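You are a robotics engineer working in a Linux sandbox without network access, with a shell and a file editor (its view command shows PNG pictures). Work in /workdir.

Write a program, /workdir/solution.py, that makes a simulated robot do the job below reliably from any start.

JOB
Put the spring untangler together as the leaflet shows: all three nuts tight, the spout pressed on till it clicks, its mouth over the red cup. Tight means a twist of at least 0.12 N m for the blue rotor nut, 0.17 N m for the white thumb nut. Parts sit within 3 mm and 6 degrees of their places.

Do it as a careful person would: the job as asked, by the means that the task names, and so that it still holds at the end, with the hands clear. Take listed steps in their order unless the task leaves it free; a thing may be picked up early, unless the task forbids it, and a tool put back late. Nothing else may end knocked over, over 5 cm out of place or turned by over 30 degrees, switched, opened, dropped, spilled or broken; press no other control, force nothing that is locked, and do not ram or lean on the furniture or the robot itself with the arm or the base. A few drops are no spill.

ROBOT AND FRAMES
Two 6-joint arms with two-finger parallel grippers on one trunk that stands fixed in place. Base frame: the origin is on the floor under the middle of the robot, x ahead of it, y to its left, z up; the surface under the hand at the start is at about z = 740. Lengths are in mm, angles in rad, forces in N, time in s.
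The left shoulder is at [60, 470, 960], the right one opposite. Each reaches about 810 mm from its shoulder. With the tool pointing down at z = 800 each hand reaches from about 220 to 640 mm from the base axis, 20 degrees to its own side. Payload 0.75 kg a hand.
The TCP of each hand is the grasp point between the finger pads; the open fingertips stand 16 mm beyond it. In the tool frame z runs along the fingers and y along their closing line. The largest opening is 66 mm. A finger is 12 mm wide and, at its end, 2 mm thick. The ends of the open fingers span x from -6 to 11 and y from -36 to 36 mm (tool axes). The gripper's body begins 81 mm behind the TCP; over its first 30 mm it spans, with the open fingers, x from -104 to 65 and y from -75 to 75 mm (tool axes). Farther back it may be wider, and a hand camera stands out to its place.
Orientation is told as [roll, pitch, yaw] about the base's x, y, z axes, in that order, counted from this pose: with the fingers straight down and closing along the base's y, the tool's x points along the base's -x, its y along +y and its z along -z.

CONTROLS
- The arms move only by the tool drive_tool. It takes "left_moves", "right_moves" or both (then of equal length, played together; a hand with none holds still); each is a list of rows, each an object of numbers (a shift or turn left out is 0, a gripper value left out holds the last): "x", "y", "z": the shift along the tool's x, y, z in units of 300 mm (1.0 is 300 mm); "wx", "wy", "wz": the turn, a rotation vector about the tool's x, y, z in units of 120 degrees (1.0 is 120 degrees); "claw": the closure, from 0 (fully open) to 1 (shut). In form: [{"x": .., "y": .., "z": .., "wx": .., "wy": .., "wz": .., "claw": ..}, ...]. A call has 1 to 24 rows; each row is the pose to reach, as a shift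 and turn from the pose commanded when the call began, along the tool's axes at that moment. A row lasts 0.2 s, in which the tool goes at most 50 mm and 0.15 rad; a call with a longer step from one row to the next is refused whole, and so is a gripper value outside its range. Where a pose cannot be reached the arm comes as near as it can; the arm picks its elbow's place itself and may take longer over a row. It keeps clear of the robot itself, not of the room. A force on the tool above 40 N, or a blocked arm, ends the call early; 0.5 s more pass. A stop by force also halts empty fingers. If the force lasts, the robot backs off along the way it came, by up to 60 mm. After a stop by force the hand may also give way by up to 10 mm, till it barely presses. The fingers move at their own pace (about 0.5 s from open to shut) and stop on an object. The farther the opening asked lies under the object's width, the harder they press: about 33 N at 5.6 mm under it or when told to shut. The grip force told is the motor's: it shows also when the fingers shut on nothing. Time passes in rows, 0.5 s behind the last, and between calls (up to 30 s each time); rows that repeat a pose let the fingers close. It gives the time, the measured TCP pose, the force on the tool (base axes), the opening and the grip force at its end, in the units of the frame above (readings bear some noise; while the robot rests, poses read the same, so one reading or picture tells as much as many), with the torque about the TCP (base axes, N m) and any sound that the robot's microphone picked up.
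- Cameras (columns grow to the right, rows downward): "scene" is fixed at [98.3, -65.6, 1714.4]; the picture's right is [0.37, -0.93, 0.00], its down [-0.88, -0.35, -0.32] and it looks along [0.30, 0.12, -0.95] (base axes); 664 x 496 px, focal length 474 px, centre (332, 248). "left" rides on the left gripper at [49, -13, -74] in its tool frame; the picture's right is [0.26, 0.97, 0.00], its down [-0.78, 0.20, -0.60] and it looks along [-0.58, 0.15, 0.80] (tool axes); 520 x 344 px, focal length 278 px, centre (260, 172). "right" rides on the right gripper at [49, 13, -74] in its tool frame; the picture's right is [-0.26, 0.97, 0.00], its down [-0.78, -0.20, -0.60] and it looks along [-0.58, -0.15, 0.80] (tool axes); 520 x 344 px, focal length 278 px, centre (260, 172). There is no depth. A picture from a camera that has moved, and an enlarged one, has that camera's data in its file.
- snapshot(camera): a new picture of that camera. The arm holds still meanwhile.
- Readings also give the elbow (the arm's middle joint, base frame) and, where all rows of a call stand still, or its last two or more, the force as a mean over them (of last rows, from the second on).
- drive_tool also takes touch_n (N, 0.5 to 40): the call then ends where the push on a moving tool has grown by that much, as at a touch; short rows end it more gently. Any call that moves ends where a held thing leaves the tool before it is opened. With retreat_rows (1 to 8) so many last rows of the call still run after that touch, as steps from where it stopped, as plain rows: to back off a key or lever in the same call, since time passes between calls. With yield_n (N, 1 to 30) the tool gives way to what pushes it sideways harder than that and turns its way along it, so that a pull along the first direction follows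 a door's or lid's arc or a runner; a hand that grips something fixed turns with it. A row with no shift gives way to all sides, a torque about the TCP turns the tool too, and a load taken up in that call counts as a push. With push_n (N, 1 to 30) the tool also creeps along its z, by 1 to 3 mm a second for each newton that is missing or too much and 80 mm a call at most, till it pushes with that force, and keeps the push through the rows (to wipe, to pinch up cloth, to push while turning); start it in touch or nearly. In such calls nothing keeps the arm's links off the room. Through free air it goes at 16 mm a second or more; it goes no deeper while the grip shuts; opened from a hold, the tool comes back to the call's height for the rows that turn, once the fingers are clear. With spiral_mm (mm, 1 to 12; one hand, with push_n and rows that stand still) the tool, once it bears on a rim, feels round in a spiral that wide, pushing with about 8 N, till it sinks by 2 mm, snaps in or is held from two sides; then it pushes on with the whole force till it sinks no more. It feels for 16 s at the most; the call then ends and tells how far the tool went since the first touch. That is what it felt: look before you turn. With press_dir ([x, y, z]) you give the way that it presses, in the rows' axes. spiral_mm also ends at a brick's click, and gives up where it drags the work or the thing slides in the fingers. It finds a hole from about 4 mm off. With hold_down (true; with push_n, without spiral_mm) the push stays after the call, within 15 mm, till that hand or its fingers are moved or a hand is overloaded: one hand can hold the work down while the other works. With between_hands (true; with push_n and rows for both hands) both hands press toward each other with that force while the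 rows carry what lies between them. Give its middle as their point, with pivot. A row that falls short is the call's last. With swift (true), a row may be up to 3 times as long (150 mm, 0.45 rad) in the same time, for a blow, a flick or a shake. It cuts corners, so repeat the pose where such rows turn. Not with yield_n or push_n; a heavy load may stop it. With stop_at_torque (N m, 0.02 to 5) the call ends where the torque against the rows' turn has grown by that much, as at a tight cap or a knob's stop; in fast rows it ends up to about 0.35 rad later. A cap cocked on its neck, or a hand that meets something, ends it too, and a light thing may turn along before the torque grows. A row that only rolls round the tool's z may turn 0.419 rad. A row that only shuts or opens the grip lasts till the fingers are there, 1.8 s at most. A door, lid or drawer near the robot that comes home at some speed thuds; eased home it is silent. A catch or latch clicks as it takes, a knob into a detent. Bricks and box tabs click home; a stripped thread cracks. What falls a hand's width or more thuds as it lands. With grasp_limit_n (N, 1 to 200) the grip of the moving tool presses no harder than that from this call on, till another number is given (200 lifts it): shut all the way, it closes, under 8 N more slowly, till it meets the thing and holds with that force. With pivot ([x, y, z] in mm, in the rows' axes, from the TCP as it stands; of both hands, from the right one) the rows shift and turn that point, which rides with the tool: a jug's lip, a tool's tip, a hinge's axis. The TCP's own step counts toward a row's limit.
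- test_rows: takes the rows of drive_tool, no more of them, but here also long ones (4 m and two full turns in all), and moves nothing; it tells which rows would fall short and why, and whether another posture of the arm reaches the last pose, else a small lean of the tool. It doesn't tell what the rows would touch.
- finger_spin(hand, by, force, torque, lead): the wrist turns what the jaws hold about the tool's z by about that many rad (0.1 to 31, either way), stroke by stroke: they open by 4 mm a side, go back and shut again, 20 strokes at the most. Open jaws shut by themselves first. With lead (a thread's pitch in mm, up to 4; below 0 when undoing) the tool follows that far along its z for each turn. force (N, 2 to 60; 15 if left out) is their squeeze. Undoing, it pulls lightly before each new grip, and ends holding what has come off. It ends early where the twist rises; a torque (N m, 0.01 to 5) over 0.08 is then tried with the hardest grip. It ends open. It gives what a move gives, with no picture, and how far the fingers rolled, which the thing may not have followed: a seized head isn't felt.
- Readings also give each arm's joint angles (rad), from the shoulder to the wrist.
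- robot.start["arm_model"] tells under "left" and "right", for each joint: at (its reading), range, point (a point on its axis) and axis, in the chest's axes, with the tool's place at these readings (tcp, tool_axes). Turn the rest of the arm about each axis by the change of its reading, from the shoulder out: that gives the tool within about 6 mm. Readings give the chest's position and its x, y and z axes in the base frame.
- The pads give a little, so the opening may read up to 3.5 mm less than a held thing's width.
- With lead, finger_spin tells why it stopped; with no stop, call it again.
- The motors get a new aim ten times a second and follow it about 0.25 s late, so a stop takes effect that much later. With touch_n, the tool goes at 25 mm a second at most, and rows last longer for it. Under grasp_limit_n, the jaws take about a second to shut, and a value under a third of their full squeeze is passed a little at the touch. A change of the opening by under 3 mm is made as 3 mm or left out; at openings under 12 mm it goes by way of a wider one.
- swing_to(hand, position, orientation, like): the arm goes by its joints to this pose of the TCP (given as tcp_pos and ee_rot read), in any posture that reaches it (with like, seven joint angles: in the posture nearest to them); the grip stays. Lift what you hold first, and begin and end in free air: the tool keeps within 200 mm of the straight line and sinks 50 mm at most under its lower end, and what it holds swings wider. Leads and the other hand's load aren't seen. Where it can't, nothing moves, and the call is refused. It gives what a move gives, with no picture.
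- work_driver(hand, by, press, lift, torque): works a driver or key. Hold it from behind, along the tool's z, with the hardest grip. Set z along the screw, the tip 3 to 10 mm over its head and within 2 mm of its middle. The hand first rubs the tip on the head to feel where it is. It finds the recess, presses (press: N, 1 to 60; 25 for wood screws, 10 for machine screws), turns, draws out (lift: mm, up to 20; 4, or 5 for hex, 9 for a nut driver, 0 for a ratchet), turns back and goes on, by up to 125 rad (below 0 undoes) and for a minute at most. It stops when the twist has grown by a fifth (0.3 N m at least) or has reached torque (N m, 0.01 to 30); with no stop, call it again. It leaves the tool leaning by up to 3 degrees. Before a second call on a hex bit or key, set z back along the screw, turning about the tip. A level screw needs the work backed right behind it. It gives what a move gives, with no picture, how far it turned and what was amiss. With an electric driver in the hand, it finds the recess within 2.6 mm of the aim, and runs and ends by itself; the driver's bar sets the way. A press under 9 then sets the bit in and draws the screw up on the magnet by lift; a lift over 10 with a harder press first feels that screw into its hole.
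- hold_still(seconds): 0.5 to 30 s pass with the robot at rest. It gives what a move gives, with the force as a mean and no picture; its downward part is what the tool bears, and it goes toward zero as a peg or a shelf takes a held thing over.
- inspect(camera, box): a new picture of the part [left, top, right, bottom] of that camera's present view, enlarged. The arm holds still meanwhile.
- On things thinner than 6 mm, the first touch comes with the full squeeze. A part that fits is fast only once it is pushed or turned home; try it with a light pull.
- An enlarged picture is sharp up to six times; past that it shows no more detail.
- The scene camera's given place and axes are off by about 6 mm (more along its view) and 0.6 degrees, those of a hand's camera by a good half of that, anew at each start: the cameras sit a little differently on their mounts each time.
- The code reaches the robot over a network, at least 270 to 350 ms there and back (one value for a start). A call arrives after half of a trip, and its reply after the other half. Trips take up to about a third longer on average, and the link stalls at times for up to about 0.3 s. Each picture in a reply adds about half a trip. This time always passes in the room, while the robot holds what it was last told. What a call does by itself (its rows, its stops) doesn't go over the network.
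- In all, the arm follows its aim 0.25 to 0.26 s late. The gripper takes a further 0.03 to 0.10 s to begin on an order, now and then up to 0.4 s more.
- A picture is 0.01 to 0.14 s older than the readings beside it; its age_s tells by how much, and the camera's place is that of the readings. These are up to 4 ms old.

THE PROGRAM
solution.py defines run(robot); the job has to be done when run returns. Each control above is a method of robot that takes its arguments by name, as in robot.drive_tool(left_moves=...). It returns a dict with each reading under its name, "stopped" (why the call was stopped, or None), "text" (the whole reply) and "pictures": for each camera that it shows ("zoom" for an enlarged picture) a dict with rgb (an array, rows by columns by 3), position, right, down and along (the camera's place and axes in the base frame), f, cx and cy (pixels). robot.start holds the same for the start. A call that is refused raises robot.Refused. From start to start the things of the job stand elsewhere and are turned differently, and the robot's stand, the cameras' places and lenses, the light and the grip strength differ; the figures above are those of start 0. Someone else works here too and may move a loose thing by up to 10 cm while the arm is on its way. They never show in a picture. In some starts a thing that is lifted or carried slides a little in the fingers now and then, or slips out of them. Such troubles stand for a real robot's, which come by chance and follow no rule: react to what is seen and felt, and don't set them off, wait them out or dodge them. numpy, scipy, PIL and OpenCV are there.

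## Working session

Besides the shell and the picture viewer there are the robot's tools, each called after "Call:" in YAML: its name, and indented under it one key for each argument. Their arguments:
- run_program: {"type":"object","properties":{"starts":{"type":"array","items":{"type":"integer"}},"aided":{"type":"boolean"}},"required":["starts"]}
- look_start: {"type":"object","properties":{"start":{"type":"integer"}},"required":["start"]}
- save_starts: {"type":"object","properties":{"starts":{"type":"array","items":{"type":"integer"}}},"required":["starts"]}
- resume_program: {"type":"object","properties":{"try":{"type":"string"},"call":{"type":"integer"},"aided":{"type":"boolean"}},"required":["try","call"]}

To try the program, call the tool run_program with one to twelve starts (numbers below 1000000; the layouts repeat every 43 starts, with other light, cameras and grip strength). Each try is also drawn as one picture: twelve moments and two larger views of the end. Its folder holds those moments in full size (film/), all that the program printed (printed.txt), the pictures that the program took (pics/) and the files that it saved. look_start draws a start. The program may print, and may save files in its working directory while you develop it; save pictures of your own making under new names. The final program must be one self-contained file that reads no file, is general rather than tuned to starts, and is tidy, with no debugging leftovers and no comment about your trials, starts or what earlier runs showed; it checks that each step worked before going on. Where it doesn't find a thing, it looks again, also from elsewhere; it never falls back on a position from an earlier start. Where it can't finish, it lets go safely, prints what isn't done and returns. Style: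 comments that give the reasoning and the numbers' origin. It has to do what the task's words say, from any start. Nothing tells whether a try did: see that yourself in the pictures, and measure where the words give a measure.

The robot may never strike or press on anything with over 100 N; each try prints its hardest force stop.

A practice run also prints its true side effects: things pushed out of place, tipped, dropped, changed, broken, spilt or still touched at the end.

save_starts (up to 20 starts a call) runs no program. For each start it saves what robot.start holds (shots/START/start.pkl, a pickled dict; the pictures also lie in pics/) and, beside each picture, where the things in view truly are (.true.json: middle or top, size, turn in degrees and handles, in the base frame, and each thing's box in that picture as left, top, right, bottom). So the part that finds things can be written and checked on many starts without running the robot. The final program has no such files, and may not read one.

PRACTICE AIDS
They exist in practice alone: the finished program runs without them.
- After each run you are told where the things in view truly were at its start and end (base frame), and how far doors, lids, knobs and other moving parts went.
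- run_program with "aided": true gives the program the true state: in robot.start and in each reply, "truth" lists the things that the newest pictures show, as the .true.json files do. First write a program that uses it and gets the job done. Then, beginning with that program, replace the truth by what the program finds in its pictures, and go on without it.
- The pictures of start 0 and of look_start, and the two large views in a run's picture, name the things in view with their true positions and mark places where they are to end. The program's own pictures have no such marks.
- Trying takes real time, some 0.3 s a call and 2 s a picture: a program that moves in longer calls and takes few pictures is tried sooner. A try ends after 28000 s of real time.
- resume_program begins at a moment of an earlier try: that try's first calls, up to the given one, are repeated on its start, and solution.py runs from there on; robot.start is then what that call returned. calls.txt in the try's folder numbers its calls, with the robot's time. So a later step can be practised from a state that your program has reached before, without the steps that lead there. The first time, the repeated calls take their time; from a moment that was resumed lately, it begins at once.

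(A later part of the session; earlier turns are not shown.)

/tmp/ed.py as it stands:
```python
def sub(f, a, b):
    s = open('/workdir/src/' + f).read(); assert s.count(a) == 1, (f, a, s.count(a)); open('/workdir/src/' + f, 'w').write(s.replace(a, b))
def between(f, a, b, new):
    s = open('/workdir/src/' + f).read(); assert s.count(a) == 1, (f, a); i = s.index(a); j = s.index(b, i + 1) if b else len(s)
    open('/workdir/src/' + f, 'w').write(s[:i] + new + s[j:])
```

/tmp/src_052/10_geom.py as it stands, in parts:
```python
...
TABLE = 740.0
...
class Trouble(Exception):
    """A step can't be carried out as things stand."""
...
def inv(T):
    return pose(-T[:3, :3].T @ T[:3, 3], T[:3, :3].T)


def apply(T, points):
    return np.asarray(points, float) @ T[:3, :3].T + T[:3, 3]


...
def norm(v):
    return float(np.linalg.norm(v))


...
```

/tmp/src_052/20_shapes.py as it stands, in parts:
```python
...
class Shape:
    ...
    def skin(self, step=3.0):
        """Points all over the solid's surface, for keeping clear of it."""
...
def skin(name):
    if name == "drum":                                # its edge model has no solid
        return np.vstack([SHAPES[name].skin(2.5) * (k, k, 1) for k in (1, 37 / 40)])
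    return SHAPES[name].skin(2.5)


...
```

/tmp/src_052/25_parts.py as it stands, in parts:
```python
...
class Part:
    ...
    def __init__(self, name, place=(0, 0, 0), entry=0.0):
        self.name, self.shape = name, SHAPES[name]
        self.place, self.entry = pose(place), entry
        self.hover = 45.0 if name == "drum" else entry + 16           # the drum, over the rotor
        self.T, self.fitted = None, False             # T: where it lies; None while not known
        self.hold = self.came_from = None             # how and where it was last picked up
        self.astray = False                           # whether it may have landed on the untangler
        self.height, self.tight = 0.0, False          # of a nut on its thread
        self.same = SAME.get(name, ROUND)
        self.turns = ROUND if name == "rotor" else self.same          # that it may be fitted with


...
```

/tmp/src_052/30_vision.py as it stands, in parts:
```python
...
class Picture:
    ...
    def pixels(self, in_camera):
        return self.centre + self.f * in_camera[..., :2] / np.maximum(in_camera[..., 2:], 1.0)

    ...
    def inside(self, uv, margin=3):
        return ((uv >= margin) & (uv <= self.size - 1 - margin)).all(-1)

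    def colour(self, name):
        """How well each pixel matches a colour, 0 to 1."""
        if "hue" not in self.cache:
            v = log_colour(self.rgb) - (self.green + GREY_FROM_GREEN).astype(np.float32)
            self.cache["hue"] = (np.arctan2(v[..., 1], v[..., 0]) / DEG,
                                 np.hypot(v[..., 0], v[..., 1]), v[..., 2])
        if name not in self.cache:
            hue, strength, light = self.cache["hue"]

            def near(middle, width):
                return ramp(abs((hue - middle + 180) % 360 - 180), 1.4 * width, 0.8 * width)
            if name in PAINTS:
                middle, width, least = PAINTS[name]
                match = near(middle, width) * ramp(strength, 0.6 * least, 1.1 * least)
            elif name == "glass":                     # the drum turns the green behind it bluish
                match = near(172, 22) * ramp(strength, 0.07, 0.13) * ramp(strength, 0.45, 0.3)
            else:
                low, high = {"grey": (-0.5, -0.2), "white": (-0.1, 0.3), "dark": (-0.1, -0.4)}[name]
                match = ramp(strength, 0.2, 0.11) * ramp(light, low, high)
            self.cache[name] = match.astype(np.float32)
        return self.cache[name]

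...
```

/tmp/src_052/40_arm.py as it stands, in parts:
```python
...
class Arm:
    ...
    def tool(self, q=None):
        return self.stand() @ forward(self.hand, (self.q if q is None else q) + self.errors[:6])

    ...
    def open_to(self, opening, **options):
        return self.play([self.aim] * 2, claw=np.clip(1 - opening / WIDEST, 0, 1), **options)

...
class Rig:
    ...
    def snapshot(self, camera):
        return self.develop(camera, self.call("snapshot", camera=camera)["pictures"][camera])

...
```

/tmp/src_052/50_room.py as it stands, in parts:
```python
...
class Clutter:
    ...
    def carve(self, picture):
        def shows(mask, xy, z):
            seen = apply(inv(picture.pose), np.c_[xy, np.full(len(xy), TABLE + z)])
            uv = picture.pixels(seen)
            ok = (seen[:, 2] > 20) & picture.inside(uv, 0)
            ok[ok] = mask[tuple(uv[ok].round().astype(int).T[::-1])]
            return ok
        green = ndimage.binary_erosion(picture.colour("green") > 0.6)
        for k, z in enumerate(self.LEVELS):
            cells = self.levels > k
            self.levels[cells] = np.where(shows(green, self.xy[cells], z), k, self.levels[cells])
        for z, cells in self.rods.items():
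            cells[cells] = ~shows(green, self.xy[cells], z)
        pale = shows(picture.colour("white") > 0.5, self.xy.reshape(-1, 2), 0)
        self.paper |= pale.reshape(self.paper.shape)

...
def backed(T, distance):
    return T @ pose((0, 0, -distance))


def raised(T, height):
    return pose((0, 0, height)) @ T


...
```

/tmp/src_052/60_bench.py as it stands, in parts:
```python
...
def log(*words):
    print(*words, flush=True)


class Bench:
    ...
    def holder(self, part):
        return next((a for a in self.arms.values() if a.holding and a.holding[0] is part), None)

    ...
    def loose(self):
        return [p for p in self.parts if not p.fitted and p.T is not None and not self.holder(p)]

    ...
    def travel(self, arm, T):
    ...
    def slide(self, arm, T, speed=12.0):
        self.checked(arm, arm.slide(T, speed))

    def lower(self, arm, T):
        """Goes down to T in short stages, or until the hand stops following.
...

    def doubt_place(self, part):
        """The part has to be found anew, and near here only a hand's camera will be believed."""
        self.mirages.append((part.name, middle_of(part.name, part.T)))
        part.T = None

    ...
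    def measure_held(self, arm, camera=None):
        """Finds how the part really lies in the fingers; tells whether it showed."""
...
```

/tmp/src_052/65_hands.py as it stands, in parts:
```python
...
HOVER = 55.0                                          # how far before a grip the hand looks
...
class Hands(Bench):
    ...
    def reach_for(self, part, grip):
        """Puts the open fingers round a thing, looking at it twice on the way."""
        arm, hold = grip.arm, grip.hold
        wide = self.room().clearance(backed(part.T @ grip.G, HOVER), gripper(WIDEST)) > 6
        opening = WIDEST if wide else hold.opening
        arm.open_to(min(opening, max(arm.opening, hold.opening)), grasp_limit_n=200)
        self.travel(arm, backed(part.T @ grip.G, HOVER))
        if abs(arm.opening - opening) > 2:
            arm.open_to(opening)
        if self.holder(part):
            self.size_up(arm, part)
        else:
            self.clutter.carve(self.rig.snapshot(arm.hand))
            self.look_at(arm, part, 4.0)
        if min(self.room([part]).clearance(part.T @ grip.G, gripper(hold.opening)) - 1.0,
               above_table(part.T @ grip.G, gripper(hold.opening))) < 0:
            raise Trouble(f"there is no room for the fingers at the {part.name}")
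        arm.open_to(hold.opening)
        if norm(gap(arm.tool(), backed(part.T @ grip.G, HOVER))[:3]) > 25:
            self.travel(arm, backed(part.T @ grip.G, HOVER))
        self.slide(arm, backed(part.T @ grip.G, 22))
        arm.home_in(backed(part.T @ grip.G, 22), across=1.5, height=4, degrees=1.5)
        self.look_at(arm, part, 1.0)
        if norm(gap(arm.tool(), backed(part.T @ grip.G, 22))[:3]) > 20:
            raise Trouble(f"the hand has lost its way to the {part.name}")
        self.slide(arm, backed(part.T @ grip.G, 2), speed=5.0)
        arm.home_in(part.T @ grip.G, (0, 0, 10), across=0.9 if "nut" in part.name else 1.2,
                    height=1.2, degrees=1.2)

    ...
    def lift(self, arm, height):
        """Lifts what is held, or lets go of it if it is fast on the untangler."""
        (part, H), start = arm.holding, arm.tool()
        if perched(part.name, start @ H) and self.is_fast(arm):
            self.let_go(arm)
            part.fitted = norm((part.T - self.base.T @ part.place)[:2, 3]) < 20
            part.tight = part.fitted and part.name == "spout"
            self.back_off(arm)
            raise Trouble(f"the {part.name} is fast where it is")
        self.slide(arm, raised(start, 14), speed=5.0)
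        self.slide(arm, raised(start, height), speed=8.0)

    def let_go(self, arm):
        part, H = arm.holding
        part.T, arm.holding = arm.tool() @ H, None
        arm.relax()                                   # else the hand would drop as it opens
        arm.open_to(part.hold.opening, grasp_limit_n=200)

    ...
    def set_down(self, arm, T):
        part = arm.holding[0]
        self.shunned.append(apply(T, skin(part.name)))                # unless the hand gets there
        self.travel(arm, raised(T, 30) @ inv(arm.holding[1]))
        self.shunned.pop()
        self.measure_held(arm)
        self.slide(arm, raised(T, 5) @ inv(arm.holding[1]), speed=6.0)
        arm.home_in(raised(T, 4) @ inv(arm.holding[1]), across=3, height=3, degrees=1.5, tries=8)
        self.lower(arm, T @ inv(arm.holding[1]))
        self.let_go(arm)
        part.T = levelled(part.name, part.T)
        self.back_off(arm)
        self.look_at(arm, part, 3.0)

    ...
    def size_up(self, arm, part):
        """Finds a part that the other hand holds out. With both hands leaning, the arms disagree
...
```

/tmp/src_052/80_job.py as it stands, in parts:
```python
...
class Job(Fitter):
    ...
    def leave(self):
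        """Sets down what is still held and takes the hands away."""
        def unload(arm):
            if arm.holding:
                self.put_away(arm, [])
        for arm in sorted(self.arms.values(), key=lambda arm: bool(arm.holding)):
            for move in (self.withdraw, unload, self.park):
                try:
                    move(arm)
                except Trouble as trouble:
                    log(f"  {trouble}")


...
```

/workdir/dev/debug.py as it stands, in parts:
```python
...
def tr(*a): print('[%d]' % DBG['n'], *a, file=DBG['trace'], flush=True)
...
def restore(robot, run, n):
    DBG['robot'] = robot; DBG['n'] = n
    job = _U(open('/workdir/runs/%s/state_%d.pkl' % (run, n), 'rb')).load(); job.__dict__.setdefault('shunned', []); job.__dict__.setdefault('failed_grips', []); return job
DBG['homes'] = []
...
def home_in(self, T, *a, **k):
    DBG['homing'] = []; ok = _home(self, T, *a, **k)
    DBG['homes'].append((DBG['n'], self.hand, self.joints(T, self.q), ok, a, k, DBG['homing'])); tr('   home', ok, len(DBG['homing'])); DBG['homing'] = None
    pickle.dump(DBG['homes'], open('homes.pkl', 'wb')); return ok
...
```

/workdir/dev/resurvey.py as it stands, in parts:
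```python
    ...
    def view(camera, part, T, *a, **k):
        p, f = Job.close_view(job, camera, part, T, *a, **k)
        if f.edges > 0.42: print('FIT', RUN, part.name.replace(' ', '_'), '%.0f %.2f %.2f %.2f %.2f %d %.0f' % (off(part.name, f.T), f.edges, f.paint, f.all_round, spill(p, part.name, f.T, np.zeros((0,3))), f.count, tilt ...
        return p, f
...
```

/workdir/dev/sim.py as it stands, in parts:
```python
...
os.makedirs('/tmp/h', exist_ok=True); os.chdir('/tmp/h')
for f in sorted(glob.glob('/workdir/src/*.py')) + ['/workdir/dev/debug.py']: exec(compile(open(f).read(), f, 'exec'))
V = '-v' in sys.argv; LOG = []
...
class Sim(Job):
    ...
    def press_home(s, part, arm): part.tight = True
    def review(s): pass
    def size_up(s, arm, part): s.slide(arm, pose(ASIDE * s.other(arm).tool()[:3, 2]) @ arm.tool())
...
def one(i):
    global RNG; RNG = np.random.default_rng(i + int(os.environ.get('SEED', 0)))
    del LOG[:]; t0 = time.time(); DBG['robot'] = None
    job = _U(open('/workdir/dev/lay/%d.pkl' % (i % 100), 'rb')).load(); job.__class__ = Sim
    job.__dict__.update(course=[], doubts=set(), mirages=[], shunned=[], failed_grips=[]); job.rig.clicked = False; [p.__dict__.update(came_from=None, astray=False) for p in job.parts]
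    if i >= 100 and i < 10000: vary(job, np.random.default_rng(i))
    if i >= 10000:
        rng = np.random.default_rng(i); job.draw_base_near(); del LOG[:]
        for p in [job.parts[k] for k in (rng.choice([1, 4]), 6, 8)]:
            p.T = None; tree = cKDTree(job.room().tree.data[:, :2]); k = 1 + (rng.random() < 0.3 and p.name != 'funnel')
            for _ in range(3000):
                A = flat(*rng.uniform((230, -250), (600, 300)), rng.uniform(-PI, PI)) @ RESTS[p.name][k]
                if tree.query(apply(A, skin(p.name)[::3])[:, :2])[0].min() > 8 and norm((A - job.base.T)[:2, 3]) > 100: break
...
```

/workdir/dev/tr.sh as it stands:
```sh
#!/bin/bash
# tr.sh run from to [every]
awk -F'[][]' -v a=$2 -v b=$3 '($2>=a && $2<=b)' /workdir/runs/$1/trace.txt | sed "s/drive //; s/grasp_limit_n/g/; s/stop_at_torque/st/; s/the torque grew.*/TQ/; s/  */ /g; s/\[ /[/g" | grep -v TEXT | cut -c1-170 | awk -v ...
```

View /workdir/pics/a.png

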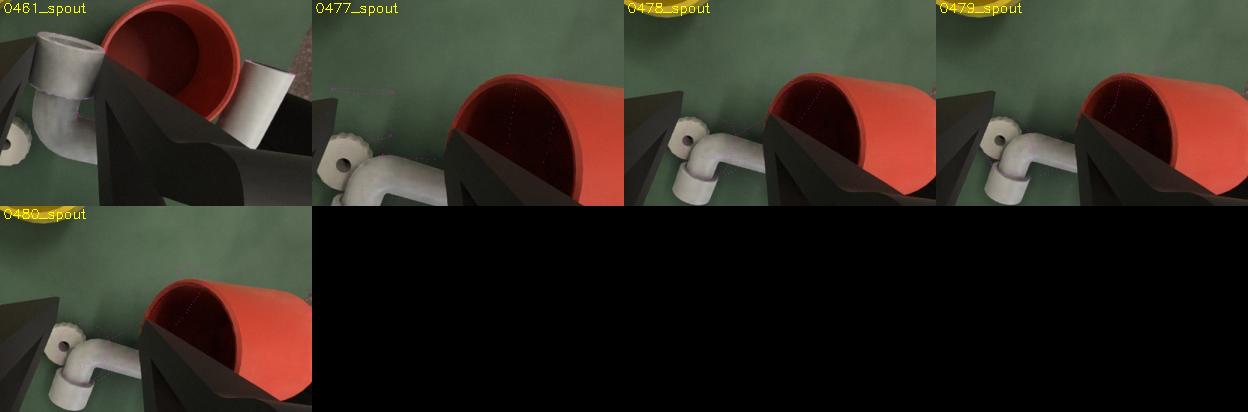

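```bash
cd /workdir; sed -n '/^class Arm/,/^class Rig/p' src/40_arm.py; dev/tr.sh 052_start273 195 250 | grep -v "fit \|home" | tail -50
```

```text
class Arm:
    """One arm. Poses are true ones, by the calibration; `q` and `aim` are in the motors' terms."""

    def __init__(self, rig, hand):
        self.rig, self.hand = rig, hand
        self.errors = np.zeros(18)
        self.biases = [np.zeros(6)]                   # of the pose reading against the pictures'
        self.claw, self.holding = 0.0, None           # holding: (part, its pose in the tool frame)
        self.note(rig.robot.start)
        self.aim = self.q - sag(self.q)

    def note(self, reply):
        if self.hand + "_tcp_pos" not in reply:
            return
        at, rot, angles, self.opening = (
            reply[f"{self.hand}_{key}"] for key in ("tcp_pos", "ee_rot", "joint angles", "opening"))
        self.force = np.array(reply[self.hand + "_contact_force"])
        self.torque = np.array(reply[self.hand + "_ft_torque"])  #DEV
        self.read = pose(at, Rotation.from_euler("xyz", rot).as_matrix() @ DOWN)
        # The pose reading is finer than the joint readings, which only pick the branch.
        angles, bias = np.delete(angles, 2), np.mean(self.biases, axis=0)
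        q = backward(self.hand, pose(at + bias[:3], turn(bias[3:]) @ self.read[:3, :3]), angles)
        self.q = angles if q is None or abs(q - angles).max() > 0.02 else q

    def joints_in(self, picture):
        return backward(self.hand, picture.told @ inv(camera_mount(self.hand)), self.q)

    def stand(self):
        at = pose(SHOULDER[self.hand])
        return at @ nudge(self.errors[6:12]) @ inv(at)

    def mount(self):
        return camera_mount(self.hand) @ nudge(self.errors[12:])

    def tool(self, q=None):
        return self.stand() @ forward(self.hand, (self.q if q is None else q) + self.errors[:6])

    def joints(self, T, like=None):
        """The joint readings at which the tool is truly at T, or None if that is out of range."""
        q = backward(self.hand, inv(self.stand()) @ T, like)
        if q is None:
            return None
        q = q - self.errors[:6]
        return q if (q > JOINT_LOW + 0.04).all() and (q < JOINT_HIGH - 0.04).all() else None

    def play(self, aims, claw=None, **options):
        """Sends joint aims as rows, 24 to a call. Returns the last reply."""
        self.claw = self.claw if claw is None else float(claw)
        for first in range(0, len(aims), 24):
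            chunk, origin = aims[first:first + 24], forward(self.hand, self.aim)
            rows = [gap(origin, forward(self.hand, q)) / ROW_UNITS for q in chunk]
            rows = [dict(zip(("x", "y", "z", "wx", "wy", "wz"), row.tolist())) for row in rows]
            if claw is not None:
                rows = [dict(row, claw=self.claw) for row in rows]
            reply = self.rig.call("drive_tool", **{self.hand + "_moves": rows}, **options)
            self.aim = chunk[-1]
            if reply["stopped"]:
                self.forget_aim()
                break
        return reply

    def forget_aim(self):
        """After the robot has chosen an aim itself, all that is known is that it lies near."""
        self.aim = self.q - sag(self.q)

    def relax(self):
        """Takes the aim back to where the arm is, so that it stops pushing."""
        self.ease_to(self.q - sag(self.q), 0.03)

    def correct_aim(self, path):
        """After a move through free air. A joint that has just moved lands within its scatter of
        where it was sent, and none rests farther from its aim than its friction allows. What goes
        beyond that shows that the aim isn't where it is believed to be."""
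        miss = (self.q - path[-1]) * (abs(path[-1] - path[-5:][0]) > 0.01)
        rest, room = self.q - sag(self.q), STICKING + 2.5 * SCATTER
        aim = self.aim + miss - 0.6 * miss.clip(-0.008, 0.008)
        self.aim = np.clip(aim, rest - room, rest + room)

    def follow(self, path, speed=35.0, **options):
        """Runs through joint postures at about `speed` mm a row, easing in and out."""
        path = np.array([self.q, *path])
        poses = [forward(self.hand, q) for q in path]
        steps = np.array([gap(a, b) for a, b in zip(poses, poses[1:])])
        rows = np.maximum(np.linalg.norm(steps[:, :3], axis=1) / speed,
                          np.linalg.norm(steps[:, 3:], axis=1) / min(0.11, speed / 250))
        rows = np.r_[0, np.cumsum(rows + 1e-6)]
        ease = np.minimum(np.arange(1, int(rows[-1]) + 4), 3.0)
        ease = np.cumsum(np.minimum(ease, ease[::-1]))
        path = np.array([np.interp(ease / ease[-1] * rows[-1], rows, joint) for joint in path.T]).T
        # Each joint's aim leads it by its friction, in the direction in which it is going.
        aims, lead = [self.aim], self.aim - self.q + sag(self.q)
        for before, q in zip([self.q, *path], path):
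            going = np.minimum(abs(q - before) / 0.002, 1)
            lead = lead + going * (0.8 * STICKING * np.sign(q - before) - lead)
            aim = q - sag(q) + lead
            step = gap(forward(self.hand, aims[-1]), forward(self.hand, aim))
            count = int(max(norm(step[:3]) / 47, norm(step[3:]) / 0.14)) + 1       # a row's limits
            aims += list(np.linspace(aims[-1], aim, count + 1)[1:])
        return self.play(aims[1:], **options)

    def straight(self, A, B, like):
        """Joint postures that take the tool along a straight line; None if one is out of range."""
        x, path = gap(A, B), []
        for t in np.linspace(0, 1, int(max(norm(x[:3]) / 15, norm(x[3:]) / 0.1)) + 2)[1:]:
            like = self.joints(A @ nudge(t * x), like)
            if like is None:
                return None
            path.append(like)
        return path

    def slide(self, T, speed=15.0, **options):
        path = self.straight(self.tool(), T, self.q)
        if path is None:
            raise Trouble(f"the {self.hand} arm can't reach along that line")
        return self.follow(path, speed, **options)

    def home_in(self, T, point=(0, 0, 0), across=0.6, height=1.5, degrees=0.8, tries=25):
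        """Trims until `point` of the tool is within these tolerances of where T has it.

        Every joint that moves lands at random within its SCATTER, so each try moves only the
        set of joints that promises the least error, and the others stay stuck where they are.
        """
        scale = 1 / np.array([across, across, height] + [degrees * DEG] * 3)
        lead = np.outer((-1, 1), STICKING)
        for _ in range(tries):
            now = self.tool()
            miss = scale * np.r_[apply(T, point) - apply(now, point),
                                 turn_of(T[:3, :3] @ now[:3, :3].T)]
            if max(norm(miss[:2]), abs(miss[2]), norm(miss[3:])) < 1:
                return True
            J = jacobian(self.hand, self.q + self.errors[:6])
            J[:3] += np.cross(J[3:].T, now[:3, :3] @ point).T
            J *= scale[:, None]
            plans = []
            for moved in JOINT_SETS:
                step = np.zeros(6)
                step[moved] = np.linalg.lstsq(J[:, moved], miss, rcond=None)[0]
                plans.append((norm(miss - J @ step) ** 2 + 0.6 * norm(J * SCATTER * moved) ** 2,
                              step))
            step = min(plans, key=lambda plan: plan[0])[1]
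            before, way, joints = self.q, (step > 0).astype(int), np.arange(6)
            aim = np.where(step != 0, before + step - sag(before) + lead[way, joints], self.aim)
            count = int(abs(step).max() / 0.02) + 1
            if self.play(list(np.linspace(self.aim, aim, count + 1)[1:]))["stopped"]:
                return False
            short = np.where(step != 0, before + step - self.q, 0)
            lead[way, joints] += 0.6 * short
            lead = np.clip(lead, -STICKING - 5 * SCATTER, STICKING + 5 * SCATTER)
        return False

    def dip(self, depth):
        """Lowers the tool by the shoulder alone, which keeps it best on its line, until it has
        sunk by `depth` or bears on something with about 3 N. Tells whether it got down."""
        lever, goal = -jacobian(self.hand, self.q)[2, 1], self.tool()[2, 3] - depth
        aim, stalls = self.aim.copy(), 0
        aim[1] = max(aim[1], (self.q - sag(self.q) + 0.6 * STICKING)[1])
        while self.tool()[2, 3] > goal and stalls < 3:
            before, aim = self.tool()[2, 3], aim + [0, 2.5 / lever, 0, 0, 0, 0]
            if self.play([(self.aim + aim) / 2, aim])["stopped"]:
                return False
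            stalls = stalls + 1 if before - self.tool()[2, 3] < 0.9 else 0
        return stalls < 3

    def pushing(self, force, going=None):
        """The aim at which the tool pushes with this force while the joints are `going` that way,
        or while something holds it where it is."""
        torque = force @ jacobian(self.hand, self.q)[:3] / 1000
        going = torque if going is None else going / 0.02
        return self.q - sag(self.q) + torque / STIFFNESS + STICKING * np.clip(going, -1, 1)

    def ease_to(self, aim, step=0.012, **options):
        count = int(abs(aim - self.aim).max() / step) + 1
        return self.play(list(np.linspace(self.aim, aim, count + 1)[1:]), **options)

    def open_to(self, opening, **options):
        return self.play([self.aim] * 2, claw=np.clip(1 - opening / WIDEST, 0, 1), **options)

    def roll_to(self, angle, opening=None, step=0.4, **options):
        """Turns the last joint alone, by `step` a row, after the fingers have had their time."""
        aims = list(np.linspace(self.aim, np.r_[self.aim[:5], angle],
                                int(abs(angle - self.aim[5]) / step) + 2)[1:])
        if opening is None:
            return self.play(aims, **options)
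        return self.play([self.aim] * 3 + aims, claw=1 - opening / WIDEST, **options)


class Rig:
[195] # moving the lid with the left hand
[196] l 2 [281.8 29.2 812.1] F [0.8 -1.8 -3.6] M [-0.17 -0.06 0.03] o 37.8 0.1 {'g': 200} 
[197] l 14 [411.2 196.8 799.7] F [1.2 -1.1 2.5] M [0.13 -0.18 0.05] o 37.8 0.1 
[198] l 2 [409.2 196.9 799. ] F [-4.9 1.1 2.5] M [-0.01 -0.18 0.15] o 66.0 0.0 
[201] l 2 [408.8 197.4 798.8] F [-4.2 0.5 1. ] M [0.01 -0.15 0.15] o 37.8 0.0 
[202] l 5 [399.4 177.8 777.7] F [0. 0.1 3.5] M [0. 0.2 -0.17] o 37.8 0.2 
[204] l 6 [391.5 167.3 762.4] F [-5.1 2.6 3.2] M [-0.02 0.17 -0.18] o 37.8 0.0 
[205] l 1 [391.5 165.3 762. ] F [-4.7 2.2 3.3] M [-0.06 0.18 -0.19] o 37.8 0.2 
[206] l 2 [391.9 164.7 762.1] F [-6.1 3. 4.4] M [0.01 0.07 -0.06] o 23.6 31.1 {'g': 200} 
[207] l 5 [391.2 164.6 774.1] F [6.2 -3.1 -6.5] M [0.03 -0.16 0.16] o 23.6 30.8 
[208] l 6 [390.9 165.3 799.3] F [4. -2.4 -5.8] M [-0.03 -0.18 0.14] o 23.6 30.7 
[210] l 20 [644.3 161.7 789.4] F [-2.5 1.5 1.7] M [0.08 0.13 -0.18] o 23.2 31.6 
[211] # the left arm can't reach along that line
[212] l 24 [272.6 384.7 1102.8] F [3.5 -1.6 1.7] M [-0.12 -0.18 0.03] o 23.2 30.8 
[213] l 2 [250.5 399.8 1101.2] F [3.7 -0.3 1. ] M [-0.1 -0.2 0.01] o 23.2 30.7 
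[223] l 20 [338.8 115.2 789.3] F [-5.3 4.1 1.3] M [0.04 0.15 -0.14] o 23.2 31.4 
[225] l 6 [339.5 114.6 765.2] F [-3.9 2.7 2.2] M [0.04 0.12 -0.15] o 23.2 31.4 
[226] l 4 [340.4 113.3 762. ] F [-6.5 6.4 8.4] M [0.14 -0.11 0.01] o 23.2 30.4 
[227] l 1 [340.4 113.2 762.1] F [1.4 0. 0. ] M [-0.11 -0.15 0.15] o 23.2 30.6 
[228] l 2 [340.3 113.5 762. ] F [2.4 -1.4 -2.1] M [-0.05 0.05 0.04] o 38.2 0.0 {'g': 200} 
[229] l 6 [348.4 123.6 773.6] F [-0.2 -1.5 -5.2] M [-0.02 -0.16 0.18] o 38.2 0.1 
[230] l 5 [364.8 141.3 795.3] F [1. -1.1 -4.4] M [-0.04 -0.15 0.15] o 38.2 0.0 
[231] # moving the lid with the left hand
[232] l 2 [366.7 140.3 798.6] F [0.4 -1.2 -3.5] M [-0.03 -0.03 0.1 ] o 38.2 0.1 {'g': 200} 
[233] l 3 [365.4 141.4 801.4] F [7.5 -3.9 -4.4] M [0.01 0.12 -0.2 ] o 38.2 0.1 
[234] l 2 [365.4 141.2 801.6] F [7.6 -4. -5.2] M [-0.01 0.16 -0.17] o 66.0 0.0 
[237] l 2 [365.4 141.2 801.9] F [2.3 -2.8 -3.8] M [-0.05 -0.09 0.1 ] o 38.0 0.1 
[238] l 5 [350.1 125.1 779. ] F [0.6 -0.2 3. ] M [0. 0.14 -0.14] o 38.0 0.0 
[240] l 7 [343.3 114.1 765.2] F [2.2 -0.4 2.5] M [-0.01 0.15 -0.18] o 38.0 0.1 
[241] l 1 [340.3 112.6 763.2] F [-0.8 0.1 2.2] M [-0.06 0.08 0.04] o 38.0 0.1 
[242] l 1 [339.6 113.6 761.7] F [-3.6 2.5 3.5] M [-0.01 -0.12 0.15] o 38.0 0.3 
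[243] l 2 [339.7 113.5 761.7] F [0.4 0.1 4. ] M [0.02 -0.08 -0.04] o 23.6 30.8 {'g': 200} 
[244] l 5 [338.7 114.5 772.7] F [6.3 -4.3 -5.3] M [-0.01 -0.2 0.1 ] o 23.6 31.1 
[245] l 6 [339.2 113.9 799.5] F [5.4 -3.3 -6.5] M [-0.04 -0.15 0.15] o 23.6 31.4 
[247] l 22 [644.9 166.4 791.8] F [1.6 0.1 2.4] M [0.08 0.14 -0.14] o 23.2 31.0 
[248] # the left arm can't reach along that line
[249] l 24 [406.2 98.8 1089.3] F [11.7 -7.6 3.3] M [-0.02 -0.13 0.18] o 23.2 30.9 
[250] l 16 [351.1 108.1 790.8] F [1. -0.7 1.5] M [0.11 0.11 -0.15] o 23.2 31.1 
```

```bash
cd /workdir; cat > /tmp/e4.py <<'EOF'
import sys; sys.path.insert(0,'/workdir/dev')
from ed import *
sub('30_vision.py','''    def colour(self, name):
''','''    def read(self, image, points):
        """What an image of this picture's size holds where these points show; 0 out of view."""
        seen = apply(inv(self.pose), points)
        uv, values = self.pixels(seen), np.zeros(len(points), image.dtype)
        ok = (seen[:, 2] > 20) & self.inside(uv, 0)
        values[ok] = image[tuple(uv[ok].round().astype(int).T[::-1])]
        return values

    def colour(self, name):
''')
between('50_room.py','''            seen = apply(inv(picture.pose), np.c_[xy''','''        green = ndimage.binary_erosion''','''            return picture.read(mask, np.c_[xy, np.full(len(xy), TABLE + z)])
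''')
sub('60_bench.py','''    def doubt_place(self, part):
''','''    def watch(self, camera):
        """Notices a loose part that has been moved, and may now be in a hand's way: the bare table
        shows where it was, as nothing would that only hid it. One alarm for each will do."""
        picture = self.rig.snapshot(camera)
        self.clutter.carve(picture)
        bare = cv2.distanceTransform(np.uint8(picture.colour("green") > 0.6), cv2.DIST_L2, 3)
        for part in self.loose():
            points = apply(part.T, skin(part.name))
            mm = picture.read(bare, points) * norm((part.T - picture.pose)[:3, 3]) / picture.f
            tr("   watch", camera, part.name, np.quantile(mm, (0.5, 0.8, 0.9)))  #DEV
            if np.quantile(mm, 0.8) > 7 and not part.missed and part.name != "drum":
                part.missed = True
                raise Trouble(f"the {part.name} has been moved")

    def descend(self, arm, T):
        """Travels to T, just over the table, with an eye on what lies about."""
        self.watch("scene")
        self.travel(arm, T)
        self.watch("scene")
        self.watch(arm.hand)

    def doubt_place(self, part):
''')
sub('25_parts.py','''        self.astray = False   ''','''        self.missed = False                           # whether a glance has once found it gone
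        self.astray = False   ''')
sub('65_hands.py','''        self.travel(arm, backed(part.T @ grip.G, HOVER))
        if abs(arm.opening - opening) > 2:
            arm.open_to(opening)
        if self.holder(part):
            self.size_up(arm, part)
        else:
            self.clutter.carve(self.rig.snapshot(arm.hand))
''','''        self.watch("scene")
        self.travel(arm, backed(part.T @ grip.G, HOVER))
        if abs(arm.opening - opening) > 2:
            arm.open_to(opening)
        if self.holder(part):
            self.size_up(arm, part)
        else:
            self.watch("scene")
            self.watch(arm.hand)
''')
between('60_bench.py','    def descend(self','    def doubt_place','')
between('65_hands.py','''        self.shunned.append(apply(T, skin(part.name)))  ''','''        self.let_go(arm)
        part.T = levelled''','''        self.watch("scene")
        self.shunned.append(apply(T, skin(part.name)))                # unless it gets down there
        self.travel(arm, raised(T, 30) @ inv(arm.holding[1]))
        self.watch("scene")
        self.measure_held(arm)
        goal = T @ inv(arm.holding[1])
        self.slide(arm, raised(goal, 5), speed=6.0)
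        if (arm.tool() - goal)[2, 3] < 15:
            arm.home_in(raised(goal, 4), across=3, height=3, degrees=1.5, tries=8)
            self.lower(arm, goal)
        log("  set down", (arm.tool() - goal)[:3, 3])  #DEV
        if (arm.tool() - goal)[2, 3] > 10:
            self.slide(arm, raised(arm.tool(), 30), speed=6.0)
            raise Trouble(f"something is in the way under the {part.name}")
        self.shunned.pop()
''')
EOF
python3 /tmp/e4.py; sed -i "s/    def review(s): pass/    def review(s): pass\n    def watch(s, camera): pass/; s/update(came_from=None, astray=False)/update(came_from=None, astray=False, missed=False)/" dev/sim.py; sed -i "s/job.__dict__.setdefault('failed_grips', \[\]);/job.__dict__.setdefault('failed_grips', []); [p.__dict__.setdefault('missed', False) for p in job.parts];/" dev/debug.py
sed -n '/def set_down/,/# Moving parts/p' src/65_hands.py; grep -n "shunned" src/*.py; ./build.sh dev/full.py
```

```text
    def set_down(self, arm, T):
        part = arm.holding[0]
        self.watch("scene")
        self.shunned.append(apply(T, skin(part.name)))                # unless it gets down there
        self.travel(arm, raised(T, 30) @ inv(arm.holding[1]))
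        self.watch("scene")
        self.measure_held(arm)
        goal = T @ inv(arm.holding[1])
        self.slide(arm, raised(goal, 5), speed=6.0)
        if (arm.tool() - goal)[2, 3] < 15:
            arm.home_in(raised(goal, 4), across=3, height=3, degrees=1.5, tries=8)
            self.lower(arm, goal)
        log("  set down", (arm.tool() - goal)[:3, 3])  #DEV
        if (arm.tool() - goal)[2, 3] > 10:
            self.slide(arm, raised(arm.tool(), 30), speed=6.0)
            raise Trouble(f"something is in the way under the {part.name}")
        self.shunned.pop()
        self.let_go(arm)
        part.T = levelled(part.name, part.T)
        self.back_off(arm)
        self.look_at(arm, part, 3.0)

    # Moving parts about on the table.
src/60_bench.py:28:        self.shunned = []                             # points where nothing is to be set down
src/65_hands.py:206:        self.shunned.append(apply(T, skin(part.name)))                # unless it gets down there
src/65_hands.py:219:        self.shunned.pop()
src/65_hands.py:231:            self.room([part]).points, self.later_room(part).points, *self.shunned,
src/80_job.py:31:            self.shunned.append(smeared(apply(spout.T, skin("spout")), 25))
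src/80_job.py:33:            self.shunned.pop()
3165 solution.py
```

```bash
cd /workdir; python3 - <<'EOF'
import sys; sys.path.insert(0,'/workdir/dev')
from ed import *
sub('80_job.py','''            for move in (self.withdraw, unload, self.park):''','''            for move in (self.withdraw, *[unload] * 3, self.park):    # it may take several spots''')
EOF
./build.sh dev/full.py
```

```text
3165 solution.py
```

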